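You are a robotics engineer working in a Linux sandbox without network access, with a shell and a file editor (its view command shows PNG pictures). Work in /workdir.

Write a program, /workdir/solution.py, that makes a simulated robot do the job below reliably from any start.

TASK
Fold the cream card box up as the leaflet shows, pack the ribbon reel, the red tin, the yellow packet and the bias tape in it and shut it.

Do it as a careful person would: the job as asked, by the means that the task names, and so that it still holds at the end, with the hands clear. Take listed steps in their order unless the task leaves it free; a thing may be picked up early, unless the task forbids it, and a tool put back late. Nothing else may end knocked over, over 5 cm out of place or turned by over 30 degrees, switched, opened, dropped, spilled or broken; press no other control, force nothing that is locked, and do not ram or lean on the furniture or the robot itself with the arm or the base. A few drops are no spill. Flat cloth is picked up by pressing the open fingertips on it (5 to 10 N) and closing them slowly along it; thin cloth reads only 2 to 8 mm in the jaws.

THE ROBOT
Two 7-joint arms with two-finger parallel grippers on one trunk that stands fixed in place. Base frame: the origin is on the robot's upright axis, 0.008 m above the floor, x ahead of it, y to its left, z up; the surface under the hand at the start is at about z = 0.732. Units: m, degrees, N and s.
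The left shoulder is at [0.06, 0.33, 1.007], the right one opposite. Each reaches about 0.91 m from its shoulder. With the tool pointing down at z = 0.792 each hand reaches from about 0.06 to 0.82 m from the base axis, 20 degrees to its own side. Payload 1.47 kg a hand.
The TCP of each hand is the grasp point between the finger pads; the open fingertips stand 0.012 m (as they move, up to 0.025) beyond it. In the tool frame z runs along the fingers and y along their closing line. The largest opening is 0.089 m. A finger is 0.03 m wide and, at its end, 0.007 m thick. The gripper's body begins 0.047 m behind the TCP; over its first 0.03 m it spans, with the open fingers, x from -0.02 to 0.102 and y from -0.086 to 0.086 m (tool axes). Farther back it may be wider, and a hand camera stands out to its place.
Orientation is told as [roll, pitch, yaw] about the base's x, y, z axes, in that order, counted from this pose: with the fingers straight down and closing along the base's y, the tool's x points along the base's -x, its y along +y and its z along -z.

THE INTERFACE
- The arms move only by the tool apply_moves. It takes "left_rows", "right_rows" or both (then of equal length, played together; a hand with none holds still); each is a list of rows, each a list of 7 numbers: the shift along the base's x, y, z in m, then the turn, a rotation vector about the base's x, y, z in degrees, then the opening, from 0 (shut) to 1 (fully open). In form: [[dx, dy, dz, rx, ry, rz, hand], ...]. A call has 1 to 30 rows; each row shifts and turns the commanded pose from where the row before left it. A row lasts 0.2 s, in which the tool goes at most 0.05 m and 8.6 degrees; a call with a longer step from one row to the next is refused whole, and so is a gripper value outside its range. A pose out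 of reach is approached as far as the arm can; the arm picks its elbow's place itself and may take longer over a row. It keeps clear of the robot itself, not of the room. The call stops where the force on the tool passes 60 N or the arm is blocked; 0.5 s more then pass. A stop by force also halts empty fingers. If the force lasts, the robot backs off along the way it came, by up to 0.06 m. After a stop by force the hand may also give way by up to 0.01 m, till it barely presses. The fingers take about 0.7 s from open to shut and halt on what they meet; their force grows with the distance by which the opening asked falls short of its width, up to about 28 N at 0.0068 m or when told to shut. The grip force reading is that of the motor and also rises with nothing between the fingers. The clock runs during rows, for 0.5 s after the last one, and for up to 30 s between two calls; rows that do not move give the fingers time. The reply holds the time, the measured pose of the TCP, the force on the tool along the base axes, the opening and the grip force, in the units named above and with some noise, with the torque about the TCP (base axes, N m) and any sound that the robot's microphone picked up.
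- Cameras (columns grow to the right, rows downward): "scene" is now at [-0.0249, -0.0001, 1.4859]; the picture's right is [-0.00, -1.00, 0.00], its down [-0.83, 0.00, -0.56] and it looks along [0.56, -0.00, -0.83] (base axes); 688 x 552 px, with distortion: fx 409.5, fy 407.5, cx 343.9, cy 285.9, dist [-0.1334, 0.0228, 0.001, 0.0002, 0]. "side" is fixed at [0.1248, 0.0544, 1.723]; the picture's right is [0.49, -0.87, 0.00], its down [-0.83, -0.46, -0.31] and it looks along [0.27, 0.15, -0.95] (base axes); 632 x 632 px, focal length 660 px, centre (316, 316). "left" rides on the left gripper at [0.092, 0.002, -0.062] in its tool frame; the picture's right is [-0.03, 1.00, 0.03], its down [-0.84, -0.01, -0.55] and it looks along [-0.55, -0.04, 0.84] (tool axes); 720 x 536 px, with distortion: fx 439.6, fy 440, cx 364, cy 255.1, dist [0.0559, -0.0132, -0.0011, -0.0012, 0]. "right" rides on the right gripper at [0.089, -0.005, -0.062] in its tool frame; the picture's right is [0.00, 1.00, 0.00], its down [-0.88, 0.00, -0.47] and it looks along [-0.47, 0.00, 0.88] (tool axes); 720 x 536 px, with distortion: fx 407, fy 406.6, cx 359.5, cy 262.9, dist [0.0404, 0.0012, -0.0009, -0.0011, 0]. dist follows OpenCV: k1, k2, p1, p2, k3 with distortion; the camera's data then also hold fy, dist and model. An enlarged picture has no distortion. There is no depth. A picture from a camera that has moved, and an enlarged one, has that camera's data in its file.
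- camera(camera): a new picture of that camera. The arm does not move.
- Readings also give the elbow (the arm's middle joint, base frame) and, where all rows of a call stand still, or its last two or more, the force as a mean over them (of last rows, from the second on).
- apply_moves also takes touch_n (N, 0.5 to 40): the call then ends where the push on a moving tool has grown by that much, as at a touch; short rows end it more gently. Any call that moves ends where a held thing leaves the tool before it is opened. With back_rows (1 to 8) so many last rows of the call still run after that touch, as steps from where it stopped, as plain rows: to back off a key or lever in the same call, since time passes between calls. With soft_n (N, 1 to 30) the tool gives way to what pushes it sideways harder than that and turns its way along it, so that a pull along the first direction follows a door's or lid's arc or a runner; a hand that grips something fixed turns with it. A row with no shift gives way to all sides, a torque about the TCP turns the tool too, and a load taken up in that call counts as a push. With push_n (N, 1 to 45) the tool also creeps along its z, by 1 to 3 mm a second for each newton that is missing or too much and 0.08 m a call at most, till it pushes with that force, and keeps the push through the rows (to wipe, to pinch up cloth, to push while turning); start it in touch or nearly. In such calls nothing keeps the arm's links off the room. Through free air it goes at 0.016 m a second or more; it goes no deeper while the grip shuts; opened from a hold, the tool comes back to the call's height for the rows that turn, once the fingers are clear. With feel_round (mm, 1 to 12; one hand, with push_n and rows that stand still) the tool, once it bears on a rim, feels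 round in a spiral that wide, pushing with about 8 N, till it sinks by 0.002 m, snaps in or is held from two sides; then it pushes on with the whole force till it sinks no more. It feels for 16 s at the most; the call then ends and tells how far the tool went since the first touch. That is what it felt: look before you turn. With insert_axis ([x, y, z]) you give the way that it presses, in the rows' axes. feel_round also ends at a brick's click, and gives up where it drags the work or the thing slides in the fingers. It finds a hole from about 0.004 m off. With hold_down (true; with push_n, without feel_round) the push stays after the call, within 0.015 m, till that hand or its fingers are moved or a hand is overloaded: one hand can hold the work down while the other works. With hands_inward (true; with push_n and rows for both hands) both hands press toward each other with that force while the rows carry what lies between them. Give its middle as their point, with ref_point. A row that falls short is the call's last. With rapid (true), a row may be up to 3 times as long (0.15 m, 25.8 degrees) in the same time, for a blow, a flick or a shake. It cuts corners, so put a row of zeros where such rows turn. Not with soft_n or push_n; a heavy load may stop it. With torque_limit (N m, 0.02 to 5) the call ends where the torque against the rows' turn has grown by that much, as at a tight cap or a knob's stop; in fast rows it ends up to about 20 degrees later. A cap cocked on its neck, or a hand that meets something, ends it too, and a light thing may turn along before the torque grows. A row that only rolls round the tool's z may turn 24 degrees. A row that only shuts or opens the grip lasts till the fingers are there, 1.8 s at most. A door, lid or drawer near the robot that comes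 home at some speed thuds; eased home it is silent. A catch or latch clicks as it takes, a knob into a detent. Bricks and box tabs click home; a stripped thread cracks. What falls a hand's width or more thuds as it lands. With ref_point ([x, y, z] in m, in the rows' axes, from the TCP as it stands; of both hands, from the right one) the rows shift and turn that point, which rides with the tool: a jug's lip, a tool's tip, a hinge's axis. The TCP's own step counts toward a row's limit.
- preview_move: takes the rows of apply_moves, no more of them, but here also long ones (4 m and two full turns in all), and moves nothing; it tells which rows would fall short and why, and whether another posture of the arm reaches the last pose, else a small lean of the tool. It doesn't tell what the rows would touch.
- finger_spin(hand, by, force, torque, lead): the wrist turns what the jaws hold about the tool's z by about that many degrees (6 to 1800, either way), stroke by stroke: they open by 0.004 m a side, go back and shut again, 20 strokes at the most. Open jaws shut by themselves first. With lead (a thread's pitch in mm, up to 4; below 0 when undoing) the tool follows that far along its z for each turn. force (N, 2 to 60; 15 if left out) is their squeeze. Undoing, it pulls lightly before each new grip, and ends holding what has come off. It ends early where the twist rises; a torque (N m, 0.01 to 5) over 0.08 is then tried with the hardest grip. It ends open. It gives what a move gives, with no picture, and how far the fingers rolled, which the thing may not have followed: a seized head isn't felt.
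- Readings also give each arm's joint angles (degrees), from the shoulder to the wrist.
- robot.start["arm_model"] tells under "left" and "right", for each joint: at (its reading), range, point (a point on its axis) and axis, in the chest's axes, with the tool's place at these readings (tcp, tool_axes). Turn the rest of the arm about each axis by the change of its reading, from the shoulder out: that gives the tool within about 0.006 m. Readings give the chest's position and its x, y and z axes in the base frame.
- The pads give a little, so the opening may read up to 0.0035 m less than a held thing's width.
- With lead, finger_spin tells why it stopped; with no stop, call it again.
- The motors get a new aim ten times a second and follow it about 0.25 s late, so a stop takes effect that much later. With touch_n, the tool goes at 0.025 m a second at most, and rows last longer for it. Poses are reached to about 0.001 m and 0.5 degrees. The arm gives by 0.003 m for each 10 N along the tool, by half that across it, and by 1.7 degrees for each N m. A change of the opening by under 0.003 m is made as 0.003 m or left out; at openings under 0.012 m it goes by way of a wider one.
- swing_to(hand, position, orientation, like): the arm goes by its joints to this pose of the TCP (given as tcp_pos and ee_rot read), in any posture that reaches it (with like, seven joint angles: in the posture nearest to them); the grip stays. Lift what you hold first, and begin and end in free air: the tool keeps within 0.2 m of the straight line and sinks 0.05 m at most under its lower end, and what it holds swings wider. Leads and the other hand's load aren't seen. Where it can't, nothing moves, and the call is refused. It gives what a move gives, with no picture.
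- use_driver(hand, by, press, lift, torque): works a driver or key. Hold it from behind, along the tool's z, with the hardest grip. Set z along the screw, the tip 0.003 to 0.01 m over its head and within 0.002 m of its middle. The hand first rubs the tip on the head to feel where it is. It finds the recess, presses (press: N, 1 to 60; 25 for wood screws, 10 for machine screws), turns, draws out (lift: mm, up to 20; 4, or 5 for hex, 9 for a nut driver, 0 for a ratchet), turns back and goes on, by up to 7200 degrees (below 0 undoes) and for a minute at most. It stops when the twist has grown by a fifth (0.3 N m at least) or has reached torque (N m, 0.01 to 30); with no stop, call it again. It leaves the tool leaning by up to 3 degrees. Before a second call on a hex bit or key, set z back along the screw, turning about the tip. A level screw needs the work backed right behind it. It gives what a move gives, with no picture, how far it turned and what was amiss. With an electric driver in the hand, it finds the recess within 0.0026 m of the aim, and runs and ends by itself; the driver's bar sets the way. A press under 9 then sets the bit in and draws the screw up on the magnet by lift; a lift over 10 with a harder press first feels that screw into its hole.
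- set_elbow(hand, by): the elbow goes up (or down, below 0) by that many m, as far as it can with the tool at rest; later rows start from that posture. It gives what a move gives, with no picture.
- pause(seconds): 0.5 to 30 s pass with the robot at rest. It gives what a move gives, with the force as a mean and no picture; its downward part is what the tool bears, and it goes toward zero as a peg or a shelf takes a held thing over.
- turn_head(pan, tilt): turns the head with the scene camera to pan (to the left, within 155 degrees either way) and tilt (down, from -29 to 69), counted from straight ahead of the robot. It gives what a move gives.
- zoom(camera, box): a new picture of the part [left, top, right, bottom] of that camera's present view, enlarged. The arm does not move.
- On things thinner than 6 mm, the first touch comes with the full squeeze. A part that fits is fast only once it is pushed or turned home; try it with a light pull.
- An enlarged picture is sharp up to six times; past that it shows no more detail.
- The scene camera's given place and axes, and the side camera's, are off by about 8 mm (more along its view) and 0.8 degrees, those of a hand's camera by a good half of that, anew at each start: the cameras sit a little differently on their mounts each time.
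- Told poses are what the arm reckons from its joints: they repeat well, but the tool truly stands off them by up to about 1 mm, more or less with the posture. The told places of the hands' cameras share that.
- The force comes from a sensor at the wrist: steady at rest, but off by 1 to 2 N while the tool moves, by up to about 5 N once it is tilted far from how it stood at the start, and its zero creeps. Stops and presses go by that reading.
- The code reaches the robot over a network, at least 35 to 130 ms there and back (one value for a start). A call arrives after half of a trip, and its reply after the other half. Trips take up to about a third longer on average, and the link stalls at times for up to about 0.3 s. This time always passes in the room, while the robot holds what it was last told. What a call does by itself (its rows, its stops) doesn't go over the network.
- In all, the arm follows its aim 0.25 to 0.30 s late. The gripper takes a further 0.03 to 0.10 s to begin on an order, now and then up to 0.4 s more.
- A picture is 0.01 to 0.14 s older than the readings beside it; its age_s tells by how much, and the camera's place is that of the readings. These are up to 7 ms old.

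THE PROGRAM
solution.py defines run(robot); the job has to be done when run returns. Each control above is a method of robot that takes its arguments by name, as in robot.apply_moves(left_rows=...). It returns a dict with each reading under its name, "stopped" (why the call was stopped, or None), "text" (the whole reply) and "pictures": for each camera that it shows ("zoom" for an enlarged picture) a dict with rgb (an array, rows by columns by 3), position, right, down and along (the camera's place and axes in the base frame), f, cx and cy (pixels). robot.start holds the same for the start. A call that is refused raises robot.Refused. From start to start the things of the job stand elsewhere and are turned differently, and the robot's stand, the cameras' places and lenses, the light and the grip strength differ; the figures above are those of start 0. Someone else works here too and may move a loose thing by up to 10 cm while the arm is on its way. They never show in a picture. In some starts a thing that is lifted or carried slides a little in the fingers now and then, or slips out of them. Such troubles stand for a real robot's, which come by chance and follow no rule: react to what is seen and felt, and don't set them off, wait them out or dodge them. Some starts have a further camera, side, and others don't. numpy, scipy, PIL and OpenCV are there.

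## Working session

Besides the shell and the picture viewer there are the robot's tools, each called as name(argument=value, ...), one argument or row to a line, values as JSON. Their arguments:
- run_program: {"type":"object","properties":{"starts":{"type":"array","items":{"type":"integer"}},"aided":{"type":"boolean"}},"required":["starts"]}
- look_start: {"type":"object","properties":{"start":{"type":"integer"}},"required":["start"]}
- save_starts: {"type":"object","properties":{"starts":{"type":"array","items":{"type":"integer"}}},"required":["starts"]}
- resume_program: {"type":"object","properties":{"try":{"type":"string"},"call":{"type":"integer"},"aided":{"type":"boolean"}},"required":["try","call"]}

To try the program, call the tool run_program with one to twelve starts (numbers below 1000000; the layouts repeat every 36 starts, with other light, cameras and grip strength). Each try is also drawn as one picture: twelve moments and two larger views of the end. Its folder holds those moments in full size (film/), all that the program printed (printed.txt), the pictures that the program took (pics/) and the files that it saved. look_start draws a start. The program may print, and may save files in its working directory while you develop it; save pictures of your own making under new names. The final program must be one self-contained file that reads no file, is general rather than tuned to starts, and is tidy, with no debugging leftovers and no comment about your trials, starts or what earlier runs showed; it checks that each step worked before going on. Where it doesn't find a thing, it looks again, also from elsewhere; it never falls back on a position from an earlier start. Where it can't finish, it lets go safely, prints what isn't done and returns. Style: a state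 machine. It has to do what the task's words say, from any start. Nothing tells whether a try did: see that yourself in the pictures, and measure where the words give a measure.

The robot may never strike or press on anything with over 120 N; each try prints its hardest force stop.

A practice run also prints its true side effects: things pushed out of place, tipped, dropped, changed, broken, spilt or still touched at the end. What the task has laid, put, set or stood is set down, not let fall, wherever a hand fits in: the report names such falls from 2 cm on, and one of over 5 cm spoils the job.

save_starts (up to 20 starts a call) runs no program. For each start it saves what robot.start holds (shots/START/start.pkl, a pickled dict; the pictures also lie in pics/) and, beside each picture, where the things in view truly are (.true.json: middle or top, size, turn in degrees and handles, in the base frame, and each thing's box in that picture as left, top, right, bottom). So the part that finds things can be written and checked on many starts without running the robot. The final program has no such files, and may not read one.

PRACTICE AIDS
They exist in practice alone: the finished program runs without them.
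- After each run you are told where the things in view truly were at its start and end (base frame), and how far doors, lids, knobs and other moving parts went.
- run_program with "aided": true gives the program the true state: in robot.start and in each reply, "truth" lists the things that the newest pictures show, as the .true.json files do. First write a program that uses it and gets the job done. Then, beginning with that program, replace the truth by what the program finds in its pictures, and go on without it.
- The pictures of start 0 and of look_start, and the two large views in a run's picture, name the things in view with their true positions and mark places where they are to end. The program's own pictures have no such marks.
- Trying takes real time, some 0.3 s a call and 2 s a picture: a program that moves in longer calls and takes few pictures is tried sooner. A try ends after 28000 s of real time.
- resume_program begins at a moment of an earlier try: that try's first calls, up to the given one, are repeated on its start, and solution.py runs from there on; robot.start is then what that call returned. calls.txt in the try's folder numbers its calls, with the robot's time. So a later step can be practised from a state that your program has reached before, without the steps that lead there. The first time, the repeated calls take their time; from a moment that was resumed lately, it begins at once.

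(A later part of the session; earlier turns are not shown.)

```bash
cd /workdir; cat > summ.py <<'E'
import json,glob,pickle,numpy as np
for s in range(40):
    T={}
    for f in glob.glob(f'shots/{s}/pics/*.true.json'):
        for t in json.load(open(f))['things']: T[t['name']]=t
    d=pickle.load(open(f'shots/{s}/start.pkl','rb'))
    b=T['cream card box']
    print(s,b['centre'],b['size'],b['yaw'],T['cream card box inside']['size'],'lid',T.get('cream card box lid',{}).get('centre'),list(d['pictures']),d['left_tcp_pos'],d['right_tcp_pos'])
    print('     ',[(n,T[n]['centre'][:2],T[n]['size'],T[n]['yaw']) for n in T if not n.startswith('cream')])
E
python3 summ.py; python3 -c "
import json,glob
T={}
for s in range(40):
  for f in glob.glob(f'shots/{s}/pics/*.true.json'):
    for t in json.load(open(f))['things']: T.setdefault(t['name'],set()).add(s)
for k,v in T.items(): print(k,len(v))
"; python3 -c "import cv2,scipy,numpy,PIL;print(cv2.__version__,scipy.__version__,numpy.__version__)"; python3 -c "import matplotlib"; python3 -c "import mujoco"; which gcc g++ cc
```

```text
0 [0.425, 0.212, 0.734] [0.173, 0.163, 0.003] 13.0 [0.146, 0.126] lid [0.378, 0.418, 0.734] ['scene', 'right', 'left', 'side'] [0.4448, 0.2899, 1.0155] [0.4498, -0.1078, 1.0086]
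      [('ribbon reel', [0.315, 0.028], [0.046, 0.046, 0.018], 18.0), ('red tin', [0.535, -0.102], [0.048, 0.048, 0.017], 76.0), ('yellow packet', [0.322, -0.1], [0.061, 0.039, 0.018], 95.0), ('bias tape', [0.414, -0.05], [0.065, 0.032, 0.017], 48.0)]
1 [0.367, 0.105, 0.736] [0.173, 0.163, 0.003] -10.0 [0.146, 0.126] lid [0.403, 0.313, 0.736] ['scene', 'right', 'left', 'side'] [0.4293, 0.1732, 1.0301] [0.5785, -0.2099, 0.9881]
      [('ribbon reel', [0.571, 0.061], [0.052, 0.052, 0.019], 15.0), ('red tin', [0.493, -0.163], [0.044, 0.044, 0.018], 102.0), ('yellow packet', [0.285, -0.112], [0.053, 0.034, 0.016], -165.0), ('bias tape', [0.363, -0.152], [0.07, 0.034, 0.018], -47.0)]
2 [0.477, 0.15, 0.741] [0.173, 0.163, 0.003] -21.0 [0.146, 0.126] lid None ['scene', 'right', 'left', 'side'] [0.4393, 0.1456, 1.067] [0.4174, -0.2002, 1.0774]
      [('ribbon reel', [0.411, -0.101], [0.05, 0.05, 0.021], -56.0), ('red tin', [0.637, -0.136], [0.045, 0.045, 0.019], -115.0), ('yellow packet', [0.664, -0.063], [0.059, 0.038, 0.017], -173.0), ('bias tape', [0.553, -0.077], [0.068, 0.033, 0.019], -84.0)]
3 [0.369, 0.229, 0.733] [0.173, 0.163, 0.003] -16.0 [0.146, 0.126] lid None ['scene', 'right', 'left', 'side'] [0.4182, 0.1991, 1.0704] [0.4499, -0.1077, 0.9763]
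      [('ribbon reel', [0.29, -0.122], [0.05, 0.05, 0.019], 103.0), ('red tin', [0.473, -0.182], [0.048, 0.048, 0.017], -79.0), ('yellow packet', [0.356, -0.061], [0.058, 0.037, 0.017], 173.0), ('bias tape', [0.263, -0.006], [0.066, 0.032, 0.018], 80.0), ('leaflet', [0.724, 0.185], [0.42, 0.193, 0.265], -89.0)]
4 [0.502, -0.019, 0.733] [0.173, 0.163, 0.003] 2.0 [0.146, 0.126] lid [0.496, 0.192, 0.733] ['scene', 'right', 'left', 'side'] [0.4608, 0.0426, 0.9767] [0.4644, -0.4419, 0.9982]
      [('ribbon reel', [0.605, -0.275], [0.053, 0.053, 0.02], -10.0), ('red tin', [0.314, -0.262], [0.047, 0.047, 0.019], 177.0), ('yellow packet', [0.453, -0.263], [0.057, 0.037, 0.016], -9.0), ('bias tape', [0.384, -0.227], [0.065, 0.032, 0.019], -83.0)]
5 [0.464, 0.263, 0.748] [0.173, 0.163, 0.003] -12.0 [0.146, 0.126] lid None ['scene', 'right', 'left', 'side'] [0.3995, 0.2338, 1.0356] [0.4498, -0.1098, 1.0516]
      [('ribbon reel', [0.316, -0.017], [0.049, 0.049, 0.02], 151.0), ('red tin', [0.324, -0.182], [0.043, 0.043, 0.017], 160.0), ('yellow packet', [0.594, -0.064], [0.054, 0.035, 0.017], -143.0), ('bias tape', [0.481, -0.071], [0.073, 0.035, 0.018], 122.0)]
6 [0.394, 0.188, 0.741] [0.173, 0.163, 0.003] -4.0 [0.146, 0.126] lid None ['scene', 'right', 'left', 'side'] [0.4194, 0.1963, 1.0198] [0.4268, -0.1782, 1.0247]
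      [('ribbon reel', [0.331, -0.076], [0.048, 0.048, 0.022], -47.0), ('red tin', [0.33, -0.177], [0.046, 0.046, 0.018], 158.0), ('yellow packet', [0.458, -0.093], [0.059, 0.038, 0.017], 175.0), ('bias tape', [0.451, -0.176], [0.075, 0.037, 0.017], 94.0), ('leaflet', [0.674, 0.13], [0.42, 0.193, 0.265], -92.0)]
7 [0.411, 0.047, 0.746] [0.173, 0.163, 0.003] -9.0 [0.146, 0.126] lid [0.445, 0.256, 0.746] ['scene', 'right', 'left', 'side'] [0.4544, 0.0869, 0.9996] [0.4655, -0.3839, 1.0232]
      [('ribbon reel', [0.554, -0.153], [0.047, 0.047, 0.019], 48.0), ('red tin', [0.506, -0.214], [0.044, 0.044, 0.018], 31.0), ('yellow packet', [0.315, -0.202], [0.059, 0.038, 0.017], 135.0), ('bias tape', [0.406, -0.251], [0.07, 0.034, 0.018], 6.0)]
8 [0.396, 0.174, 0.74] [0.173, 0.163, 0.003] 20.0 [0.146, 0.126] lid [0.324, 0.373, 0.74] ['scene', 'right', 'left', 'side'] [0.4132, 0.2083, 1.0475] [0.5062, -0.1886, 0.9871]
      [('ribbon reel', [0.407, -0.15], [0.046, 0.046, 0.02], -112.0), ('red tin', [0.336, -0.099], [0.046, 0.046, 0.019], -46.0), ('yellow packet', [0.502, -0.064], [0.054, 0.035, 0.017], 27.0), ('bias tape', [0.26, -0.172], [0.075, 0.036, 0.017], -15.0)]
9 [0.403, 0.151, 0.738] [0.173, 0.163, 0.003] 9.0 [0.146, 0.126] lid None ['scene', 'right', 'left', 'side'] [0.4373, 0.1523, 1.0336] [0.4296, -0.172, 1.0706]
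      [('ribbon reel', [0.43, -0.174], [0.047, 0.047, 0.021], -75.0), ('red tin', [0.583, -0.06], [0.043, 0.043, 0.019], -113.0), ('yellow packet', [0.489, -0.13], [0.059, 0.038, 0.018], -64.0), ('bias tape', [0.669, -0.028], [0.066, 0.032, 0.018], 67.0)]
10 [0.545, 0.136, 0.747] [0.173, 0.163, 0.003] 18.0 [0.146, 0.126] lid [0.479, 0.336, 0.747] ['scene', 'right', 'left', 'side'] [0.4382, 0.1476, 1.0427] [0.4842, -0.1922, 0.9886]
      [('ribbon reel', [0.525, -0.153], [0.047, 0.047, 0.021], -79.0), ('red tin', [0.72, -0.007], [0.045, 0.045, 0.018], 127.0), ('yellow packet', [0.461, -0.083], [0.054, 0.035, 0.017], 128.0), ('bias tape', [0.592, -0.175], [0.072, 0.035, 0.019], -145.0)]
11 [0.48, 0.096, 0.751] [0.173, 0.163, 0.003] 33.0 [0.146, 0.126] lid [0.367, 0.274, 0.751] ['scene', 'right', 'left', 'side'] [0.3831, 0.0811, 1.0721] [0.4477, -0.2681, 1.0105]
      [('ribbon reel', [0.357, -0.079], [0.048, 0.048, 0.021], -11.0), ('red tin', [0.463, -0.21], [0.045, 0.045, 0.019], -109.0), ('yellow packet', [0.689, -0.202], [0.058, 0.037, 0.018], 84.0), ('bias tape', [0.55, -0.136], [0.069, 0.034, 0.019], -163.0)]
12 [0.416, 0.115, 0.733] [0.173, 0.163, 0.003] -1.0 [0.146, 0.126] lid None ['scene', 'right', 'left', 'side'] [0.3793, 0.0986, 1.0681] [0.5059, -0.2931, 1.012]
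      [('ribbon reel', [0.551, -0.164], [0.05, 0.05, 0.02], -68.0), ('red tin', [0.431, -0.237], [0.044, 0.044, 0.019], -45.0), ('yellow packet', [0.578, -0.232], [0.054, 0.034, 0.017], -11.0), ('bias tape', [0.377, -0.128], [0.068, 0.033, 0.017], 127.0)]
13 [0.578, 0.169, 0.751] [0.173, 0.163, 0.003] 0.0 [0.146, 0.126] lid [0.577, 0.38, 0.751] ['scene', 'right', 'left', 'side'] [0.4281, 0.1755, 1.0048] [0.3703, -0.127, 1.0751]
      [('ribbon reel', [0.514, -0.053], [0.052, 0.052, 0.02], 133.0), ('red tin', [0.542, -0.157], [0.046, 0.046, 0.017], -121.0), ('yellow packet', [0.651, -0.151], [0.058, 0.038, 0.016], 148.0), ('bias tape', [0.764, -0.071], [0.075, 0.037, 0.017], -150.0)]
14 [0.379, 0.04, 0.745] [0.173, 0.163, 0.003] -4.0 [0.146, 0.126] lid [0.394, 0.251, 0.745] ['scene', 'right', 'left', 'side'] [0.3735, 0.1178, 1.0836] [0.3596, -0.2912, 1.0853]
      [('ribbon reel', [0.339, -0.177], [0.046, 0.046, 0.021], -12.0), ('red tin', [0.275, -0.179], [0.044, 0.044, 0.017], 4.0), ('yellow packet', [0.422, -0.215], [0.056, 0.036, 0.016], 149.0), ('bias tape', [0.573, 0.026], [0.066, 0.032, 0.017], 80.0)]
15 [0.582, 0.198, 0.732] [0.173, 0.163, 0.003] -53.0 [0.146, 0.126] lid None ['scene', 'right', 'left', 'side'] [0.4327, 0.1633, 1.0694] [0.4317, -0.1657, 0.9965]
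      [('ribbon reel', [0.544, -0.199], [0.047, 0.047, 0.019], 164.0), ('red tin', [0.499, -0.072], [0.043, 0.043, 0.018], -31.0), ('yellow packet', [0.357, -0.051], [0.059, 0.038, 0.018], 69.0), ('bias tape', [0.399, -0.133], [0.065, 0.031, 0.017], -180.0)]
16 [0.6, 0.146, 0.744] [0.173, 0.163, 0.003] -1.0 [0.146, 0.126] lid [0.605, 0.357, 0.744] ['scene', 'right', 'left', 'side'] [0.4402, 0.1432, 1.036] [0.6118, -0.2263, 0.9818]
      [('ribbon reel', [0.738, -0.099], [0.05, 0.05, 0.019], -32.0), ('red tin', [0.524, -0.112], [0.043, 0.043, 0.018], 117.0), ('yellow packet', [0.632, -0.101], [0.058, 0.037, 0.016], -152.0), ('bias tape', [0.817, -0.009], [0.067, 0.033, 0.019], -76.0)]
17 [0.554, 0.186, 0.734] [0.173, 0.163, 0.003] -35.0 [0.146, 0.126] lid None ['scene', 'right', 'left', 'side'] [0.4193, 0.1959, 1.0155] [0.4359, -0.1568, 1.0183]
      [('ribbon reel', [0.333, -0.005], [0.051, 0.051, 0.02], -14.0), ('red tin', [0.5, -0.202], [0.048, 0.048, 0.019], -4.0), ('yellow packet', [0.421, -0.118], [0.056, 0.036, 0.016], 154.0), ('bias tape', [0.569, -0.137], [0.067, 0.033, 0.018], -57.0)]
18 [0.6, 0.151, 0.742] [0.173, 0.163, 0.003] -55.0 [0.146, 0.126] lid None ['scene', 'right', 'left', 'side'] [0.4252, 0.183, 1.0393] [0.4418, -0.1363, 0.9925]
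      [('ribbon reel', [0.377, -0.12], [0.048, 0.048, 0.021], 32.0), ('red tin', [0.389, -0.033], [0.048, 0.048, 0.019], 97.0), ('yellow packet', [0.511, -0.064], [0.058, 0.037, 0.016], 126.0), ('bias tape', [0.501, -0.171], [0.075, 0.036, 0.018], -145.0)]
19 [0.439, 0.161, 0.742] [0.173, 0.163, 0.003] 6.0 [0.146, 0.126] lid None ['scene', 'right', 'left', 'side'] [0.4335, 0.1625, 1.023] [0.4488, -0.2091, 1.0625]
      [('ribbon reel', [0.43, -0.151], [0.048, 0.048, 0.02], 91.0), ('red tin', [0.376, -0.062], [0.042, 0.042, 0.018], -77.0), ('yellow packet', [0.511, -0.095], [0.06, 0.039, 0.018], -133.0), ('bias tape', [0.622, -0.059], [0.075, 0.036, 0.018], -65.0)]
20 [0.55, 0.173, 0.745] [0.173, 0.163, 0.003] -7.0 [0.146, 0.126] lid [0.575, 0.382, 0.745] ['scene', 'right', 'left', 'side'] [0.4641, 0.1959, 0.9836] [0.4436, -0.1314, 0.9852]
      [('ribbon reel', [0.604, -0.174], [0.053, 0.053, 0.019], 110.0), ('red tin', [0.394, 0.034], [0.045, 0.045, 0.018], 7.0), ('yellow packet', [0.524, -0.072], [0.052, 0.033, 0.017], -93.0), ('bias tape', [0.42, -0.171], [0.072, 0.035, 0.017], -68.0)]
21 [0.576, 0.167, 0.738] [0.173, 0.163, 0.003] 8.0 [0.146, 0.126] lid [0.548, 0.376, 0.738] ['scene', 'right', 'left', 'side'] [0.4234, 0.1873, 1.0099] [0.4372, -0.1516, 1.0645]
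      [('ribbon reel', [0.377, -0.109], [0.05, 0.05, 0.019], -82.0), ('red tin', [0.591, -0.174], [0.048, 0.048, 0.017], -18.0), ('yellow packet', [0.375, 0.031], [0.06, 0.039, 0.016], -92.0), ('bias tape', [0.446, -0.031], [0.069, 0.034, 0.019], 94.0)]
22 [0.445, 0.124, 0.734] [0.173, 0.163, 0.003] -7.0 [0.146, 0.126] lid [0.469, 0.334, 0.734] ['scene', 'right', 'left', 'side'] [0.4353, 0.1557, 1.018] [0.4577, -0.2978, 1.0443]
      [('ribbon reel', [0.332, -0.173], [0.052, 0.052, 0.019], -69.0), ('red tin', [0.593, -0.119], [0.043, 0.043, 0.018], 35.0), ('yellow packet', [0.392, -0.145], [0.059, 0.038, 0.016], -53.0), ('bias tape', [0.491, -0.148], [0.068, 0.033, 0.017], -74.0)]
23 [0.485, 0.16, 0.75] [0.173, 0.163, 0.003] -13.0 [0.146, 0.126] lid None ['scene', 'right', 'left', 'side'] [0.4375, 0.1502, 1.0264] [0.4229, -0.1874, 1.0696]
      [('ribbon reel', [0.304, -0.022], [0.053, 0.053, 0.019], 5.0), ('red tin', [0.402, -0.086], [0.048, 0.048, 0.019], -107.0), ('yellow packet', [0.536, -0.078], [0.055, 0.035, 0.016], 168.0), ('bias tape', [0.442, -0.169], [0.068, 0.033, 0.019], 171.0)]
24 [0.599, 0.17, 0.746] [0.173, 0.163, 0.003] 14.0 [0.146, 0.126] lid [0.546, 0.374, 0.746] ['scene', 'right', 'left', 'side'] [0.4299, 0.1714, 1.0307] [0.4288, -0.1736, 1.0439]
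      [('ribbon reel', [0.69, -0.125], [0.054, 0.054, 0.019], -166.0), ('red tin', [0.441, -0.14], [0.044, 0.044, 0.018], 10.0), ('yellow packet', [0.577, -0.081], [0.059, 0.038, 0.016], -14.0), ('bias tape', [0.555, -0.148], [0.067, 0.033, 0.019], -104.0)]
25 [0.482, 0.165, 0.732] [0.173, 0.163, 0.003] 35.0 [0.146, 0.126] lid None ['scene', 'right', 'left', 'side'] [0.4376, 0.1492, 1.0063] [0.4995, -0.2369, 0.9689]
      [('ribbon reel', [0.433, -0.058], [0.05, 0.05, 0.019], -30.0), ('red tin', [0.654, -0.01], [0.042, 0.042, 0.019], 158.0), ('yellow packet', [0.646, -0.14], [0.057, 0.037, 0.017], -105.0), ('bias tape', [0.549, -0.07], [0.07, 0.034, 0.019], -50.0)]
26 [0.54, 0.165, 0.741] [0.173, 0.163, 0.003] -4.0 [0.146, 0.126] lid [0.555, 0.375, 0.741] ['scene', 'right', 'left', 'side'] [0.4297, 0.1726, 1.0302] [0.4341, -0.1603, 1.0581]
      [('ribbon reel', [0.541, -0.118], [0.048, 0.048, 0.021], 85.0), ('red tin', [0.773, -0.149], [0.042, 0.042, 0.019], 110.0), ('yellow packet', [0.65, -0.126], [0.058, 0.037, 0.018], -8.0), ('bias tape', [0.649, -0.03], [0.07, 0.034, 0.019], -177.0)]
27 [0.526, 0.139, 0.747] [0.173, 0.163, 0.003] -79.0 [0.146, 0.126] lid None ['scene', 'right', 'left', 'side'] [0.4182, 0.1979, 1.0513] [0.5029, -0.2519, 1.0048]
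      [('ribbon reel', [0.297, -0.032], [0.049, 0.049, 0.02], -136.0), ('red tin', [0.526, -0.181], [0.042, 0.042, 0.018], 161.0), ('yellow packet', [0.474, -0.099], [0.053, 0.034, 0.018], -106.0), ('bias tape', [0.375, -0.055], [0.068, 0.033, 0.019], -168.0), ('leaflet', [0.831, -0.112], [0.42, 0.193, 0.265], -122.0)]
28 [0.602, 0.214, 0.739] [0.173, 0.163, 0.003] -11.0 [0.146, 0.126] lid None ['scene', 'right', 'left', 'side'] [0.4274, 0.177, 1.0551] [0.4447, -0.1278, 1.0338]
      [('ribbon reel', [0.366, -0.017], [0.048, 0.048, 0.02], -81.0), ('red tin', [0.468, -0.032], [0.044, 0.044, 0.017], -63.0), ('yellow packet', [0.649, -0.203], [0.054, 0.035, 0.017], -12.0), ('bias tape', [0.519, -0.153], [0.069, 0.033, 0.018], -174.0)]
29 [0.409, 0.264, 0.746] [0.173, 0.163, 0.003] -11.0 [0.146, 0.126] lid None ['scene', 'right', 'left', 'side'] [0.4166, 0.2003, 1.0865] [0.4334, -0.1632, 1.068]
      [('ribbon reel', [0.372, -0.101], [0.048, 0.048, 0.02], -133.0), ('red tin', [0.337, 0.011], [0.047, 0.047, 0.017], -45.0), ('yellow packet', [0.539, -0.013], [0.055, 0.035, 0.018], 15.0), ('bias tape', [0.529, -0.127], [0.071, 0.035, 0.018], -68.0)]
30 [0.515, 0.163, 0.738] [0.173, 0.163, 0.003] 31.0 [0.146, 0.126] lid [0.405, 0.343, 0.738] ['scene', 'right', 'left', 'side'] [0.4406, 0.1418, 0.9987] [0.4324, -0.165, 1.0344]
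      [('ribbon reel', [0.65, -0.173], [0.049, 0.049, 0.019], 179.0), ('red tin', [0.511, -0.152], [0.048, 0.048, 0.019], 54.0), ('yellow packet', [0.583, -0.066], [0.055, 0.035, 0.018], -35.0), ('bias tape', [0.725, -0.116], [0.065, 0.032, 0.018], -21.0)]
31 [0.474, 0.109, 0.739] [0.173, 0.163, 0.003] 11.0 [0.146, 0.126] lid [0.432, 0.316, 0.739] ['scene', 'right', 'left', 'side'] [0.4424, 0.1361, 0.9876] [0.3953, -0.2416, 1.0575]
      [('ribbon reel', [0.457, -0.121], [0.05, 0.05, 0.02], 83.0), ('red tin', [0.577, -0.229], [0.044, 0.044, 0.019], -110.0), ('yellow packet', [0.48, -0.236], [0.052, 0.033, 0.018], -163.0), ('bias tape', [0.345, -0.244], [0.071, 0.035, 0.018], -7.0)]
32 [0.481, 0.097, 0.741] [0.173, 0.163, 0.003] 9.0 [0.146, 0.126] lid [0.449, 0.306, 0.741] ['scene', 'right', 'left', 'side'] [0.4438, 0.1317, 0.9887] [0.4352, -0.1572, 1.0535]
      [('ribbon reel', [0.625, -0.047], [0.05, 0.05, 0.02], -126.0), ('red tin', [0.541, -0.151], [0.046, 0.046, 0.017], 27.0), ('yellow packet', [0.776, -0.068], [0.057, 0.037, 0.018], 22.0), ('bias tape', [0.633, -0.142], [0.075, 0.036, 0.019], -101.0)]
33 [0.653, 0.178, 0.734] [0.173, 0.163, 0.003] -24.0 [0.146, 0.126] lid None ['scene', 'right', 'left', 'side'] [0.4108, 0.2122, 1.0458] [0.4414, -0.1371, 1.0221]
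      [('ribbon reel', [0.5, 0.004], [0.047, 0.047, 0.02], 54.0), ('red tin', [0.431, 0.065], [0.042, 0.042, 0.017], 66.0), ('yellow packet', [0.413, -0.068], [0.06, 0.039, 0.016], -68.0), ('bias tape', [0.624, -0.162], [0.074, 0.036, 0.017], 37.0)]
34 [0.413, 0.151, 0.733] [0.173, 0.163, 0.003] 13.0 [0.146, 0.126] lid None ['scene', 'right', 'left', 'side'] [0.4477, 0.1184, 1.0451] [0.4203, -0.1928, 1.058]
      [('ribbon reel', [0.53, -0.082], [0.05, 0.05, 0.021], -133.0), ('red tin', [0.357, -0.206], [0.044, 0.044, 0.017], -50.0), ('yellow packet', [0.478, -0.18], [0.058, 0.037, 0.018], -26.0), ('bias tape', [0.282, -0.149], [0.072, 0.035, 0.019], 116.0), ('leaflet', [0.745, 0.097], [0.42, 0.193, 0.265], -90.0)]
35 [0.605, 0.188, 0.75] [0.173, 0.163, 0.003] -12.0 [0.146, 0.126] lid None ['scene', 'right', 'left', 'side'] [0.4296, 0.1719, 1.0219] [0.4248, -0.1832, 1.0239]
      [('ribbon reel', [0.367, -0.092], [0.053, 0.053, 0.019], -85.0), ('red tin', [0.554, -0.087], [0.048, 0.048, 0.017], 169.0), ('yellow packet', [0.549, -0.228], [0.058, 0.037, 0.017], 15.0), ('bias tape', [0.388, 0.013], [0.075, 0.036, 0.017], -119.0)]
36 [0.425, 0.212, 0.734] [0.173, 0.163, 0.003] 13.0 [0.146, 0.126] lid [0.378, 0.418, 0.734] ['scene', 'right', 'left', 'side'] [0.3897, 0.25, 1.0688] [0.4502, -0.1068, 1.0523]
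      [('ribbon reel', [0.315, 0.028], [0.046, 0.046, 0.018], 18.0), ('red tin', [0.535, -0.102], [0.048, 0.048, 0.017], 76.0), ('yellow packet', [0.322, -0.1], [0.061, 0.039, 0.018], 95.0), ('bias tape', [0.414, -0.05], [0.065, 0.032, 0.017], 48.0)]
37 [0.367, 0.105, 0.736] [0.173, 0.163, 0.003] -10.0 [0.146, 0.126] lid [0.403, 0.313, 0.736] ['scene', 'right', 'left', 'side'] [0.4109, 0.213, 1.0758] [0.4892, -0.2198, 0.9694]
      [('ribbon reel', [0.571, 0.061], [0.052, 0.052, 0.019], 15.0), ('red tin', [0.493, -0.163], [0.044, 0.044, 0.018], 102.0), ('yellow packet', [0.285, -0.112], [0.053, 0.034, 0.016], -165.0), ('bias tape', [0.363, -0.152], [0.07, 0.034, 0.018], -47.0)]
38 [0.477, 0.15, 0.741] [0.173, 0.163, 0.003] -21.0 [0.146, 0.126] lid None ['scene', 'right', 'left', 'side'] [0.4348, 0.1562, 1.0327] [0.4368, -0.1529, 1.0079]
      [('ribbon reel', [0.411, -0.101], [0.05, 0.05, 0.021], -56.0), ('red tin', [0.637, -0.136], [0.045, 0.045, 0.019], -115.0), ('yellow packet', [0.664, -0.063], [0.059, 0.038, 0.017], -173.0), ('bias tape', [0.553, -0.077], [0.068, 0.033, 0.019], -84.0)]
39 [0.369, 0.229, 0.733] [0.173, 0.163, 0.003] -16.0 [0.146, 0.126] lid [0.429, 0.431, 0.733] ['scene', 'right', 'left', 'side'] [0.4846, 0.3493, 1.0414] [0.4436, -0.1322, 0.9869]
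      [('ribbon reel', [0.29, -0.122], [0.05, 0.05, 0.019], 103.0), ('red tin', [0.473, -0.182], [0.048, 0.048, 0.017], -79.0), ('yellow packet', [0.356, -0.061], [0.058, 0.037, 0.017], 173.0), ('bias tape', [0.263, -0.006], [0.066, 0.032, 0.018], 80.0)]
cream card box 40
ribbon reel 40
cream card box inside 40
red tin 40
yellow packet 40
bias tape 40
cream card box back wall 40
cream card box right back ear 25
cream card box right side 38
cream card box inner wall 34
cream card box lid 21
cream card box left back ear 37
cream card box right lid wing 6
cream card box left side 38
cream card box wall top 38
cream card box front wall 39
cream card box right front ear 27
cream card box left lid wing 18
cream card box left front ear 32
leaflet 4
cream card box lid flap 1
4.12.0 1.16.1 2.3.5Traceback (most recent call last):
  File "<string>", line 1, in <module>
    import matplotlib
ModuleNotFoundError: No module named 'matplotlib'
which: no gcc in (/usr/local/sbin:/usr/local/bin:/usr/sbin:/usr/bin:/sbin:/bin)
which: no g++ in (/usr/local/sbin:/usr/local/bin:/usr/sbin:/usr/bin:/sbin:/bin)
which: no cc in (/usr/local/sbin:/usr/local/bin:/usr/sbin:/usr/bin:/sbin:/bin)
```

```bash
cd /workdir; python3 -c "
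from PIL import Image
W=Image.new('RGB',(4*500,4*300))
for i in range(16):
    im=Image.open(f'shots/{i}/pics/000_scene.png').crop((0,60,688,470)).resize((500,300))
    W.paste(im,((i%4)*500,(i//4)*300))
W.save('m.png')
"
```

```text
(no output)
```

View /workdir/m.png

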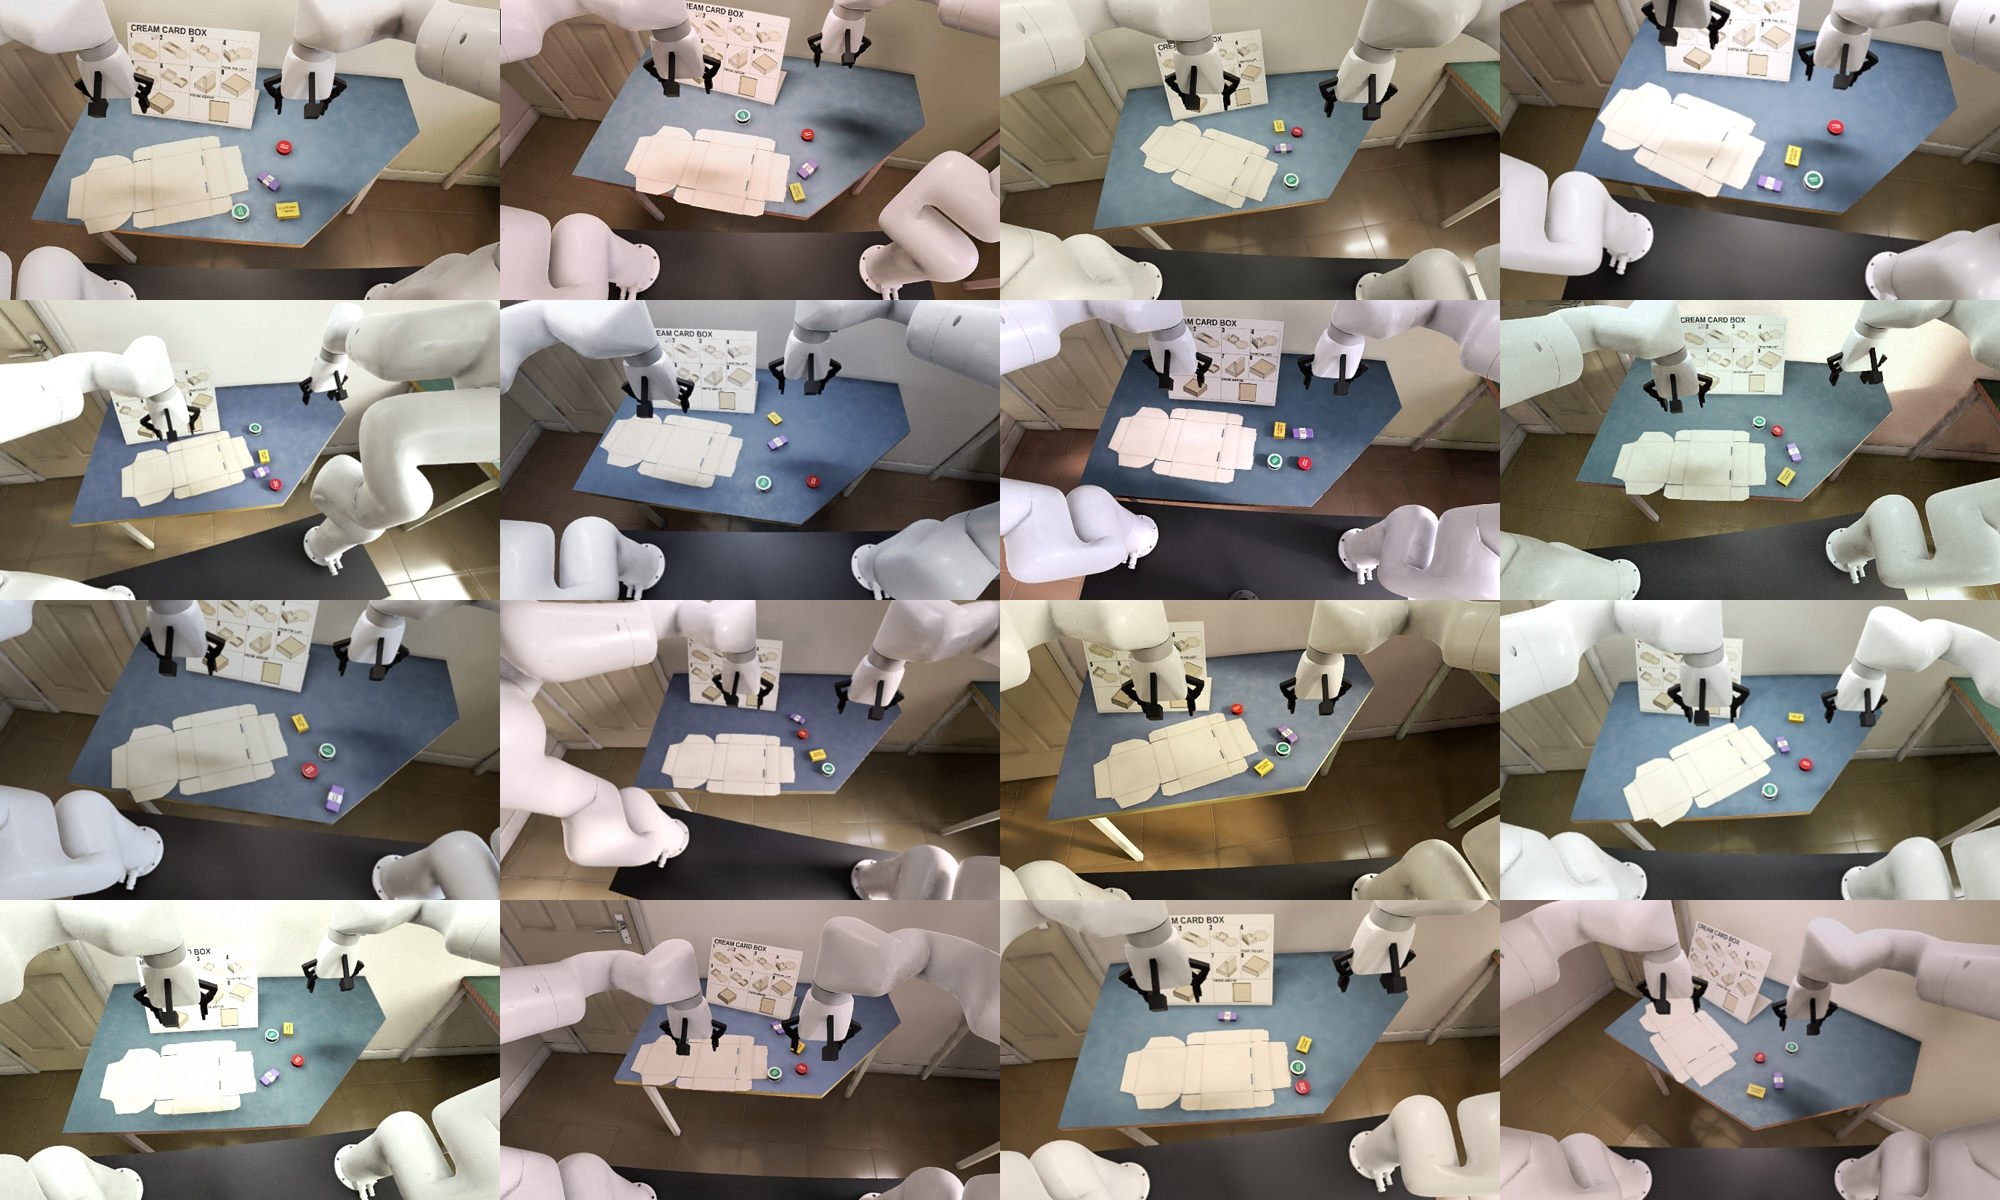

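```bash
cd /workdir; python3 -c "import mujoco; print(mujoco.__version__)"; cat > solution.py <<'E'
import numpy as np
def run(robot):
    r=robot.apply_moves(left_rows=[[-0.02,0.03,0.005,0,0,0,1]]*10,right_rows=[[-0.01,-0.03,0,0,0,0,1]]*10)
    print(r['text']); print(r.keys(), list(r['pictures']))
    robot.camera(camera='scene')
    robot.zoom(camera='scene',box=[165,80,370,245])
    robot.zoom(camera='scene',box=[170,90,280,180])
    robot.zoom(camera='scene',box=[255,95,365,185])
    robot.zoom(camera='scene',box=[170,140,280,230])
    robot.zoom(camera='scene',box=[255,145,365,235])
    robot.zoom(camera='scene',box=[80,220,350,400])
    robot.zoom(camera='side',box=[100,130,460,490])
E
```

```text
3.10.0
```

run_program(
  starts=[0],
)

```text
start 0: the program ran to its end; ended at 4 s after 9 calls; force stops 0; side effects: none; picture: runs/003_start0/film.png
truly, at the start (base frame, m): cream card box middle [0.425, 0.212, 0.734], turned 13.0 degrees; ribbon reel middle [0.315, 0.028, 0.741], turned 18.0 degrees; cream card box inside top [0.425, 0.214, 0.735], turned 13.0 degrees; red tin middle [0.535, -0.102, 0.741], turned 76.0 degrees; yellow packet middle [0.322, -0.1, 0.741], turned 95.0 degrees; bias tape middle [0.414, -0.05, 0.741], turned 48.0 degrees; cream card box back wall middle [0.401, 0.318, 0.734], turned to -0.0 degrees (shut 90.0, open 0.0); cream card box right back ear middle [0.512, 0.342, 0.734], turned to 0.0 degrees (shut 90.0, open 0.0); cream card box right side middle [0.536, 0.237, 0.734], turned to -0.0 degrees (shut 90.0, open 0.0); cream card box inner wall middle [0.462, 0.049, 0.734], turned to -0.0 degrees (shut 90.0, open 0.0); cream card box lid middle [0.378, 0.418, 0.734], turned to 0.0 degrees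 (shut 90.0, open 0.0); cream card box left back ear middle [0.291, 0.292, 0.734], turned to 0.0 degrees (shut 90.0, open 0.0); cream card box right lid wing middle [0.478, 0.444, 0.734], turned to 0.0 degrees (shut 90.0, open 0.0); cream card box left side middle [0.315, 0.187, 0.734], turned to -0.0 degrees (shut 90.0, open 0.0); cream card box wall top middle [0.456, 0.077, 0.734], turned to -0.0 degrees (shut 90.0, open 0.0); cream card box front wall middle [0.449, 0.107, 0.734], turned to -0.0 degrees (shut 90.0, open 0.0)
truly, at the end (base frame, m): cream card box middle [0.425, 0.212, 0.734], turned 13.0 degrees; ribbon reel middle [0.315, 0.028, 0.741], turned 18.0 degrees; cream card box inside top [0.425, 0.214, 0.735], turned 13.0 degrees; red tin middle [0.535, -0.102, 0.741], turned 76.0 degrees; yellow packet middle [0.322, -0.1, 0.741], turned 95.0 degrees; bias tape middle [0.414, -0.05, 0.741], turned 48.0 degrees; cream card box lid flap middle [0.357, 0.514, 0.734], turned to 0.0 degrees (shut 90.0, open 0.0); cream card box left lid wing middle [0.278, 0.399, 0.734], turned to 0.0 degrees (shut 90.0, open 0.0); cream card box lid middle [0.378, 0.418, 0.734], turned to 0.0 degrees (shut 90.0, open 0.0); cream card box right lid wing middle [0.478, 0.444, 0.734], turned to 0.0 degrees (shut 90.0, open 0.0); cream card box left back ear middle [0.291, 0.292, 0.734], turned to 0.0 degrees (shut 90.0, open 0.0)
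truly, parts that move: cream card box back wall turns from 90 (shut) to 0 (open) degrees: -0 at the start, -0 to -0 on the way, -0 at the end; cream card box right back ear turns from 90 (shut) to 0 (open) degrees: 0 at the start, 0 to 0 on the way, 0 at the end; cream card box right side turns from 90 (shut) to 0 (open) degrees: -0 at the start, -0 to -0 on the way, -0 at the end; cream card box inner wall turns from 90 (shut) to 0 (open) degrees: -0 at the start, -0 to -0 on the way, -0 at the end; cream card box lid turns from 90 (shut) to 0 (open) degrees: 0 at the start, 0 to 0 on the way, 0 at the end; cream card box left back ear turns from 90 (shut) to 0 (open) degrees: 0 at the start, 0 to 0 on the way, 0 at the end; cream card box right lid wing turns from 90 (shut) to 0 (open) degrees: 0 at the start, 0 to 0 on the way, 0 at the end; cream card box left side turns from 90 (shut) to 0 (open) degrees: -0 at the start, -0 to -0 on the way, -0 at the end
time_s: 2.7
left_tcp_pos: [0.2442, 0.59, 1.0652]
left_ee_rot: [-0.2, -0.2, -0.1]
left_force: [0.2, -0.5, 0.2]
left_torque: [0.07, 0.02, 0.01]
left_width: 0.0889
left_grasp_force: 0.0
left_joint angles: [54.4, -86.3, -40.2, 121.7, -54.6, 127.7, -169.7]
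left_elbow: [-0.0809, 0.585, 1.066]
right_tcp_pos: [0.3496, -0.4074, 1.0086]
right_ee_rot: [0.4, 0.1, 0.1]
right_force: [0.1, 0.2, 0.2]
right_torque: [-0.02, 0.01, -0.01]
right_width: 0.0889
right_grasp_force: 0.1
right_joint angles: [27.1, -43.1, -32.2, 140.4, -21.4, 78.9, -173.3]
right_elbow: [-0.076, -0.4309, 1.2511]
left joints allow a turn about the tool's z of: [20.0, -360.0]
right joints allow a turn about the tool's z of: [360.0, -60.0]
chest position: [0.0, 0.0, 1.007]
chest axes: [[1.0, 0.0, -0.0001], [0.0, 1.0, 0.0], [0.0001, 0.0, 1.0]]
head pan, tilt: [-0.1, 55.8]
dict_keys(['stopped', 'text', 'time_s', 'left_tcp_pos', 'left_ee_rot', 'left_force', 'left_torque', 'left_width', 'left_grasp_force', 'left_joint angles', 'left_elbow', 'right_tcp_pos', 'right_ee_rot', 'right_force', 'right_torque', 'right_width', 'right_grasp_force', 'right_joint angles', 'right_elbow', "left joints allow a turn about the tool's z of", "right joints allow a turn about the tool's z of", 'chest position', 'chest axes', 'head pan, tilt', 'pictures']) []
```

```bash
cd /workdir; ls -R runs/003_start0; cat runs/003_start0/calls.txt; python3 -c "
from PIL import Image;import glob
for f in sorted(glob.glob('runs/003_start0/pics/*.png')): print(f,Image.open(f).size)"; cat runs/003_start0/pics/*.json
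```

```text
runs/003_start0:
calls.txt
film
film.png
pics
printed.txt
solution.py

runs/003_start0/film:
00_0s.png
01_0s.png
02_0s.png
03_3s.png
04_3s.png
05_3s.png
06_3s.png
07_3s.png
08_3s.png
09_4s.png
10_4s.png
11_4s.png

runs/003_start0/pics:
000_left.json
000_left.png
000_right.json
000_right.png
000_scene.json
000_scene.png
000_side.json
000_side.png
002_scene.json
002_scene.png
003_zoom.json
003_zoom.png
004_zoom.json
004_zoom.png
005_zoom.json
005_zoom.png
006_zoom.json
006_zoom.png
007_zoom.json
007_zoom.png
008_zoom.json
008_zoom.png
009_zoom.json
009_zoom.png
1 2.7 s apply_moves
2 2.8 s camera
3 3.1 s zoom
4 3.2 s zoom
5 3.3 s zoom
6 3.5 s zoom
7 3.6 s zoom
8 3.7 s zoom
9 3.8 s zoom
runs/003_start0/pics/000_left.png (720, 536)
runs/003_start0/pics/000_right.png (720, 536)
runs/003_start0/pics/000_scene.png (688, 552)
runs/003_start0/pics/000_side.png (632, 632)
runs/003_start0/pics/002_scene.png (688, 552)
runs/003_start0/pics/003_zoom.png (688, 548)
runs/003_start0/pics/004_zoom.png (688, 548)
runs/003_start0/pics/005_zoom.png (688, 548)
runs/003_start0/pics/006_zoom.png (688, 548)
runs/003_start0/pics/007_zoom.png (688, 548)
runs/003_start0/pics/008_zoom.png (688, 548)
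runs/003_start0/pics/009_zoom.png (632, 632)
{"position": [0.3526, 0.2916, 1.078], "right": [0.031, 0.9991, -0.028], "down": [0.836, -0.0106, 0.5486], "along": [0.5479, -0.0404, -0.8357], "f": 439.6, "cx": 364.0, "cy": 255.1, "fy": 440.0, "dist": [0.0559, -0.0132, -0.0011, -0.0012, 0], "model": "radial", "age_s": 0.038}{"position": [0.3619, -0.1129, 1.0705], "right": [0.0048, 1.0, 0.0005], "down": [0.8805, -0.0044, 0.4741], "along": [0.4741, -0.0018, -0.8805], "f": 407.0, "cx": 359.5, "cy": 262.9, "fy": 406.6, "dist": [0.0404, 0.0012, -0.0009, -0.0011, 0], "model": "radial", "age_s": 0.046}{"position": [-0.0249, -0.0001, 1.4859], "right": [-0.0015, -1.0, 0.0], "down": [-0.827, 0.0013, -0.5621], "along": [0.5621, -0.0009, -0.827], "f": 409.5, "cx": 343.9, "cy": 285.9, "fy": 407.5, "dist": [-0.1334, 0.0228, 0.001, 0.0002, 0], "model": "radial", "age_s": 0.035}{"position": [0.1248, 0.0544, 1.723], "right": [0.4852, -0.8744, 0.0], "down": [-0.8321, -0.4617, -0.3073], "along": [0.2687, 0.1491, -0.9516], "f": 660.1, "cx": 316.0, "cy": 316.0, "age_s": 0.085}{"position": [-0.025, -0.0001, 1.4859], "right": [-0.0011, -1.0, 0.0], "down": [-0.827, 0.0009, -0.5622], "along": [0.5622, -0.0006, -0.827], "f": 409.5, "cx": 343.9, "cy": 285.9, "fy": 407.5, "dist": [-0.1334, 0.0228, 0.001, 0.0002, 0], "model": "radial", "age_s": 0.025}{"position": [-0.0249, -0.0001, 1.4859], "right": [-0.0011, -1.0, 0.0], "down": [-0.827, 0.0009, -0.5621], "along": [0.5621, -0.0006, -0.827], "f": 1246.9, "cx": 593.6, "cy": 673.2, "age_s": 0.036}{"position": [-0.0249, -0.0001, 1.4859], "right": [-0.0011, -1.0, 0.0], "down": [-0.827, 0.0009, -0.5621], "along": [0.5621, -0.0006, -0.827], "f": 2213.5, "cx": 1017.9, "cy": 1130.6, "age_s": 0.023}{"position": [-0.0249, -0.0001, 1.4859], "right": [-0.0011, -1.0,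 0.0], "down": [-0.827, 0.0009, -0.5621], "along": [0.5621, -0.0006, -0.827], "f": 2310.5, "cx": 543.0, "cy": 1125.3, "age_s": 0.044}{"position": [-0.0249, -0.0001, 1.4859], "right": [-0.0011, -1.0, 0.0], "down": [-0.827, 0.0009, -0.5621], "along": [0.5621, -0.0006, -0.827], "f": 2315.3, "cx": 1039.5, "cy": 867.2, "age_s": 0.041}{"position": [-0.0249, -0.0001, 1.4859], "right": [-0.0011, -1.0, 0.0], "down": [-0.827, 0.0009, -0.5621], "along": [0.5621, -0.0006, -0.827], "f": 2392.9, "cx": 547.1, "cy": 847.7, "age_s": 0.028}{"position": [-0.0249, -0.0001, 1.4859], "right": [-0.0011, -1.0, 0.0], "down": [-0.827, 0.0009, -0.5621], "along": [0.5621, -0.0006, -0.827], "f": 973.6, "cx": 673.2, "cy": 212.0, "age_s": 0.025}{"position": [0.1248, 0.0544, 1.723], "right": [0.4852, -0.8744, 0.0], "down": [-0.8321, -0.4617, -0.3073], "along": [0.2687, 0.1491, -0.9516], "f": 1158.8, "cx": 379.2, "cy": 326.5, "age_s": 0.063}
```

View /workdir/runs/003_start0/film.png

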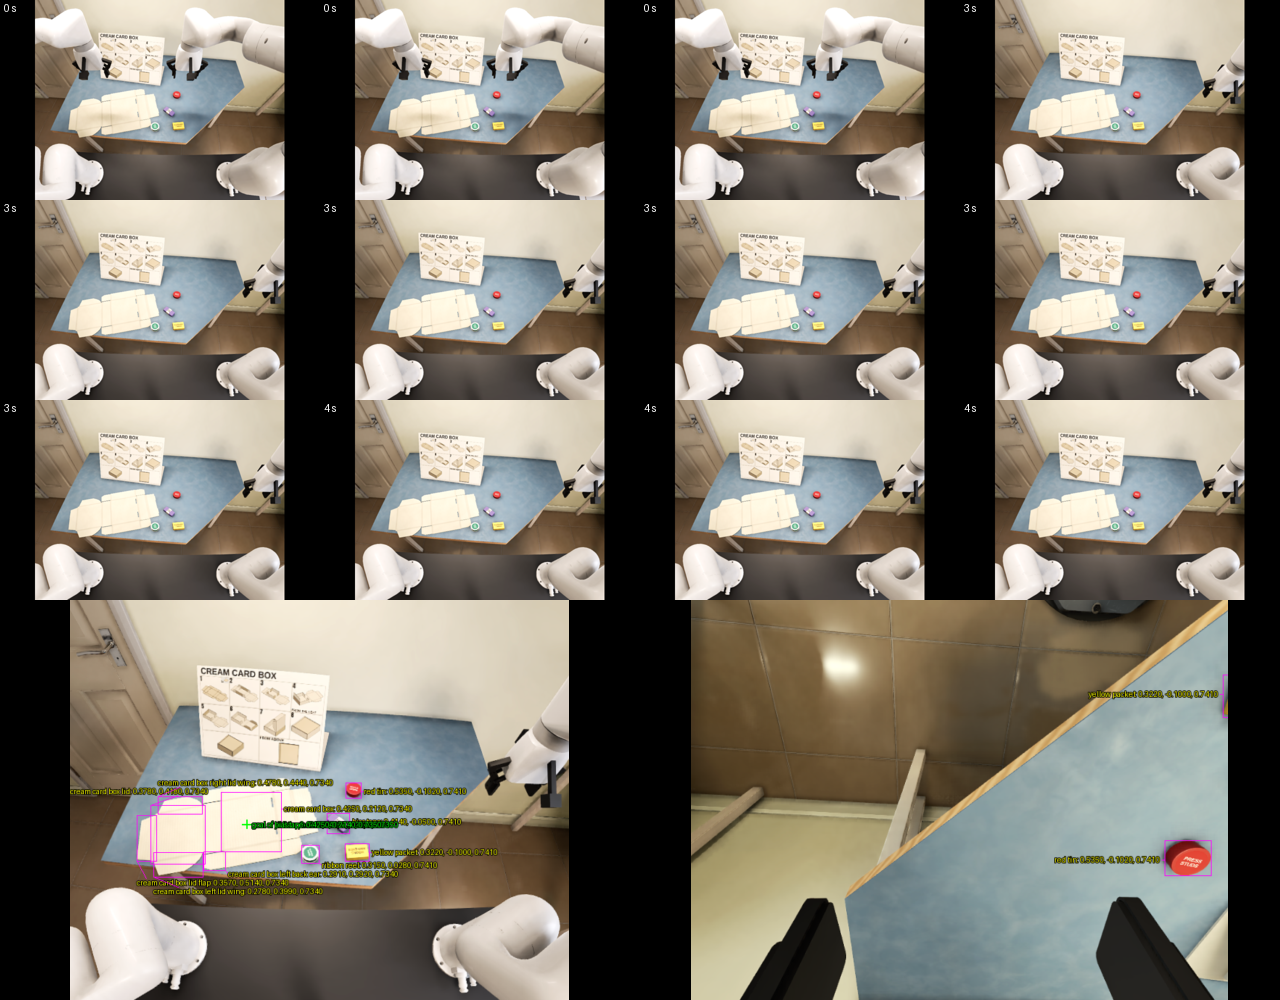

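```bash
cd /workdir; cat > mont.py <<'E'
import sys
from PIL import Image, ImageDraw
def mont(files,out,cols=2,w=None):
    ims=[Image.open(f).convert('RGB') for f in files]
    if w: ims=[i.resize((w,int(i.height*w/i.width)),Image.LANCZOS) for i in ims]
    W=max(i.width for i in ims);H=max(i.height for i in ims)
    M=Image.new('RGB',(W*cols,H*((len(ims)+cols-1)//cols)))
    for k,i in enumerate(ims):
        ImageDraw.Draw(i).text((3,3),files[k].split('/')[-1],fill=(255,0,0))
        M.paste(i,((k%cols)*W,(k//cols)*H))
    M.save(out)
if __name__=='__main__':
    mont(sys.argv[4:],sys.argv[1],int(sys.argv[2]),int(sys.argv[3]) or None)
E
python3 mont.py m.png 2 0 runs/003_start0/pics/00[4-7]_zoom.png;python3 mont.py m2.png 2 1000 runs/003_start0/pics/00[89]_zoom.png
```

```text
(no output)
```

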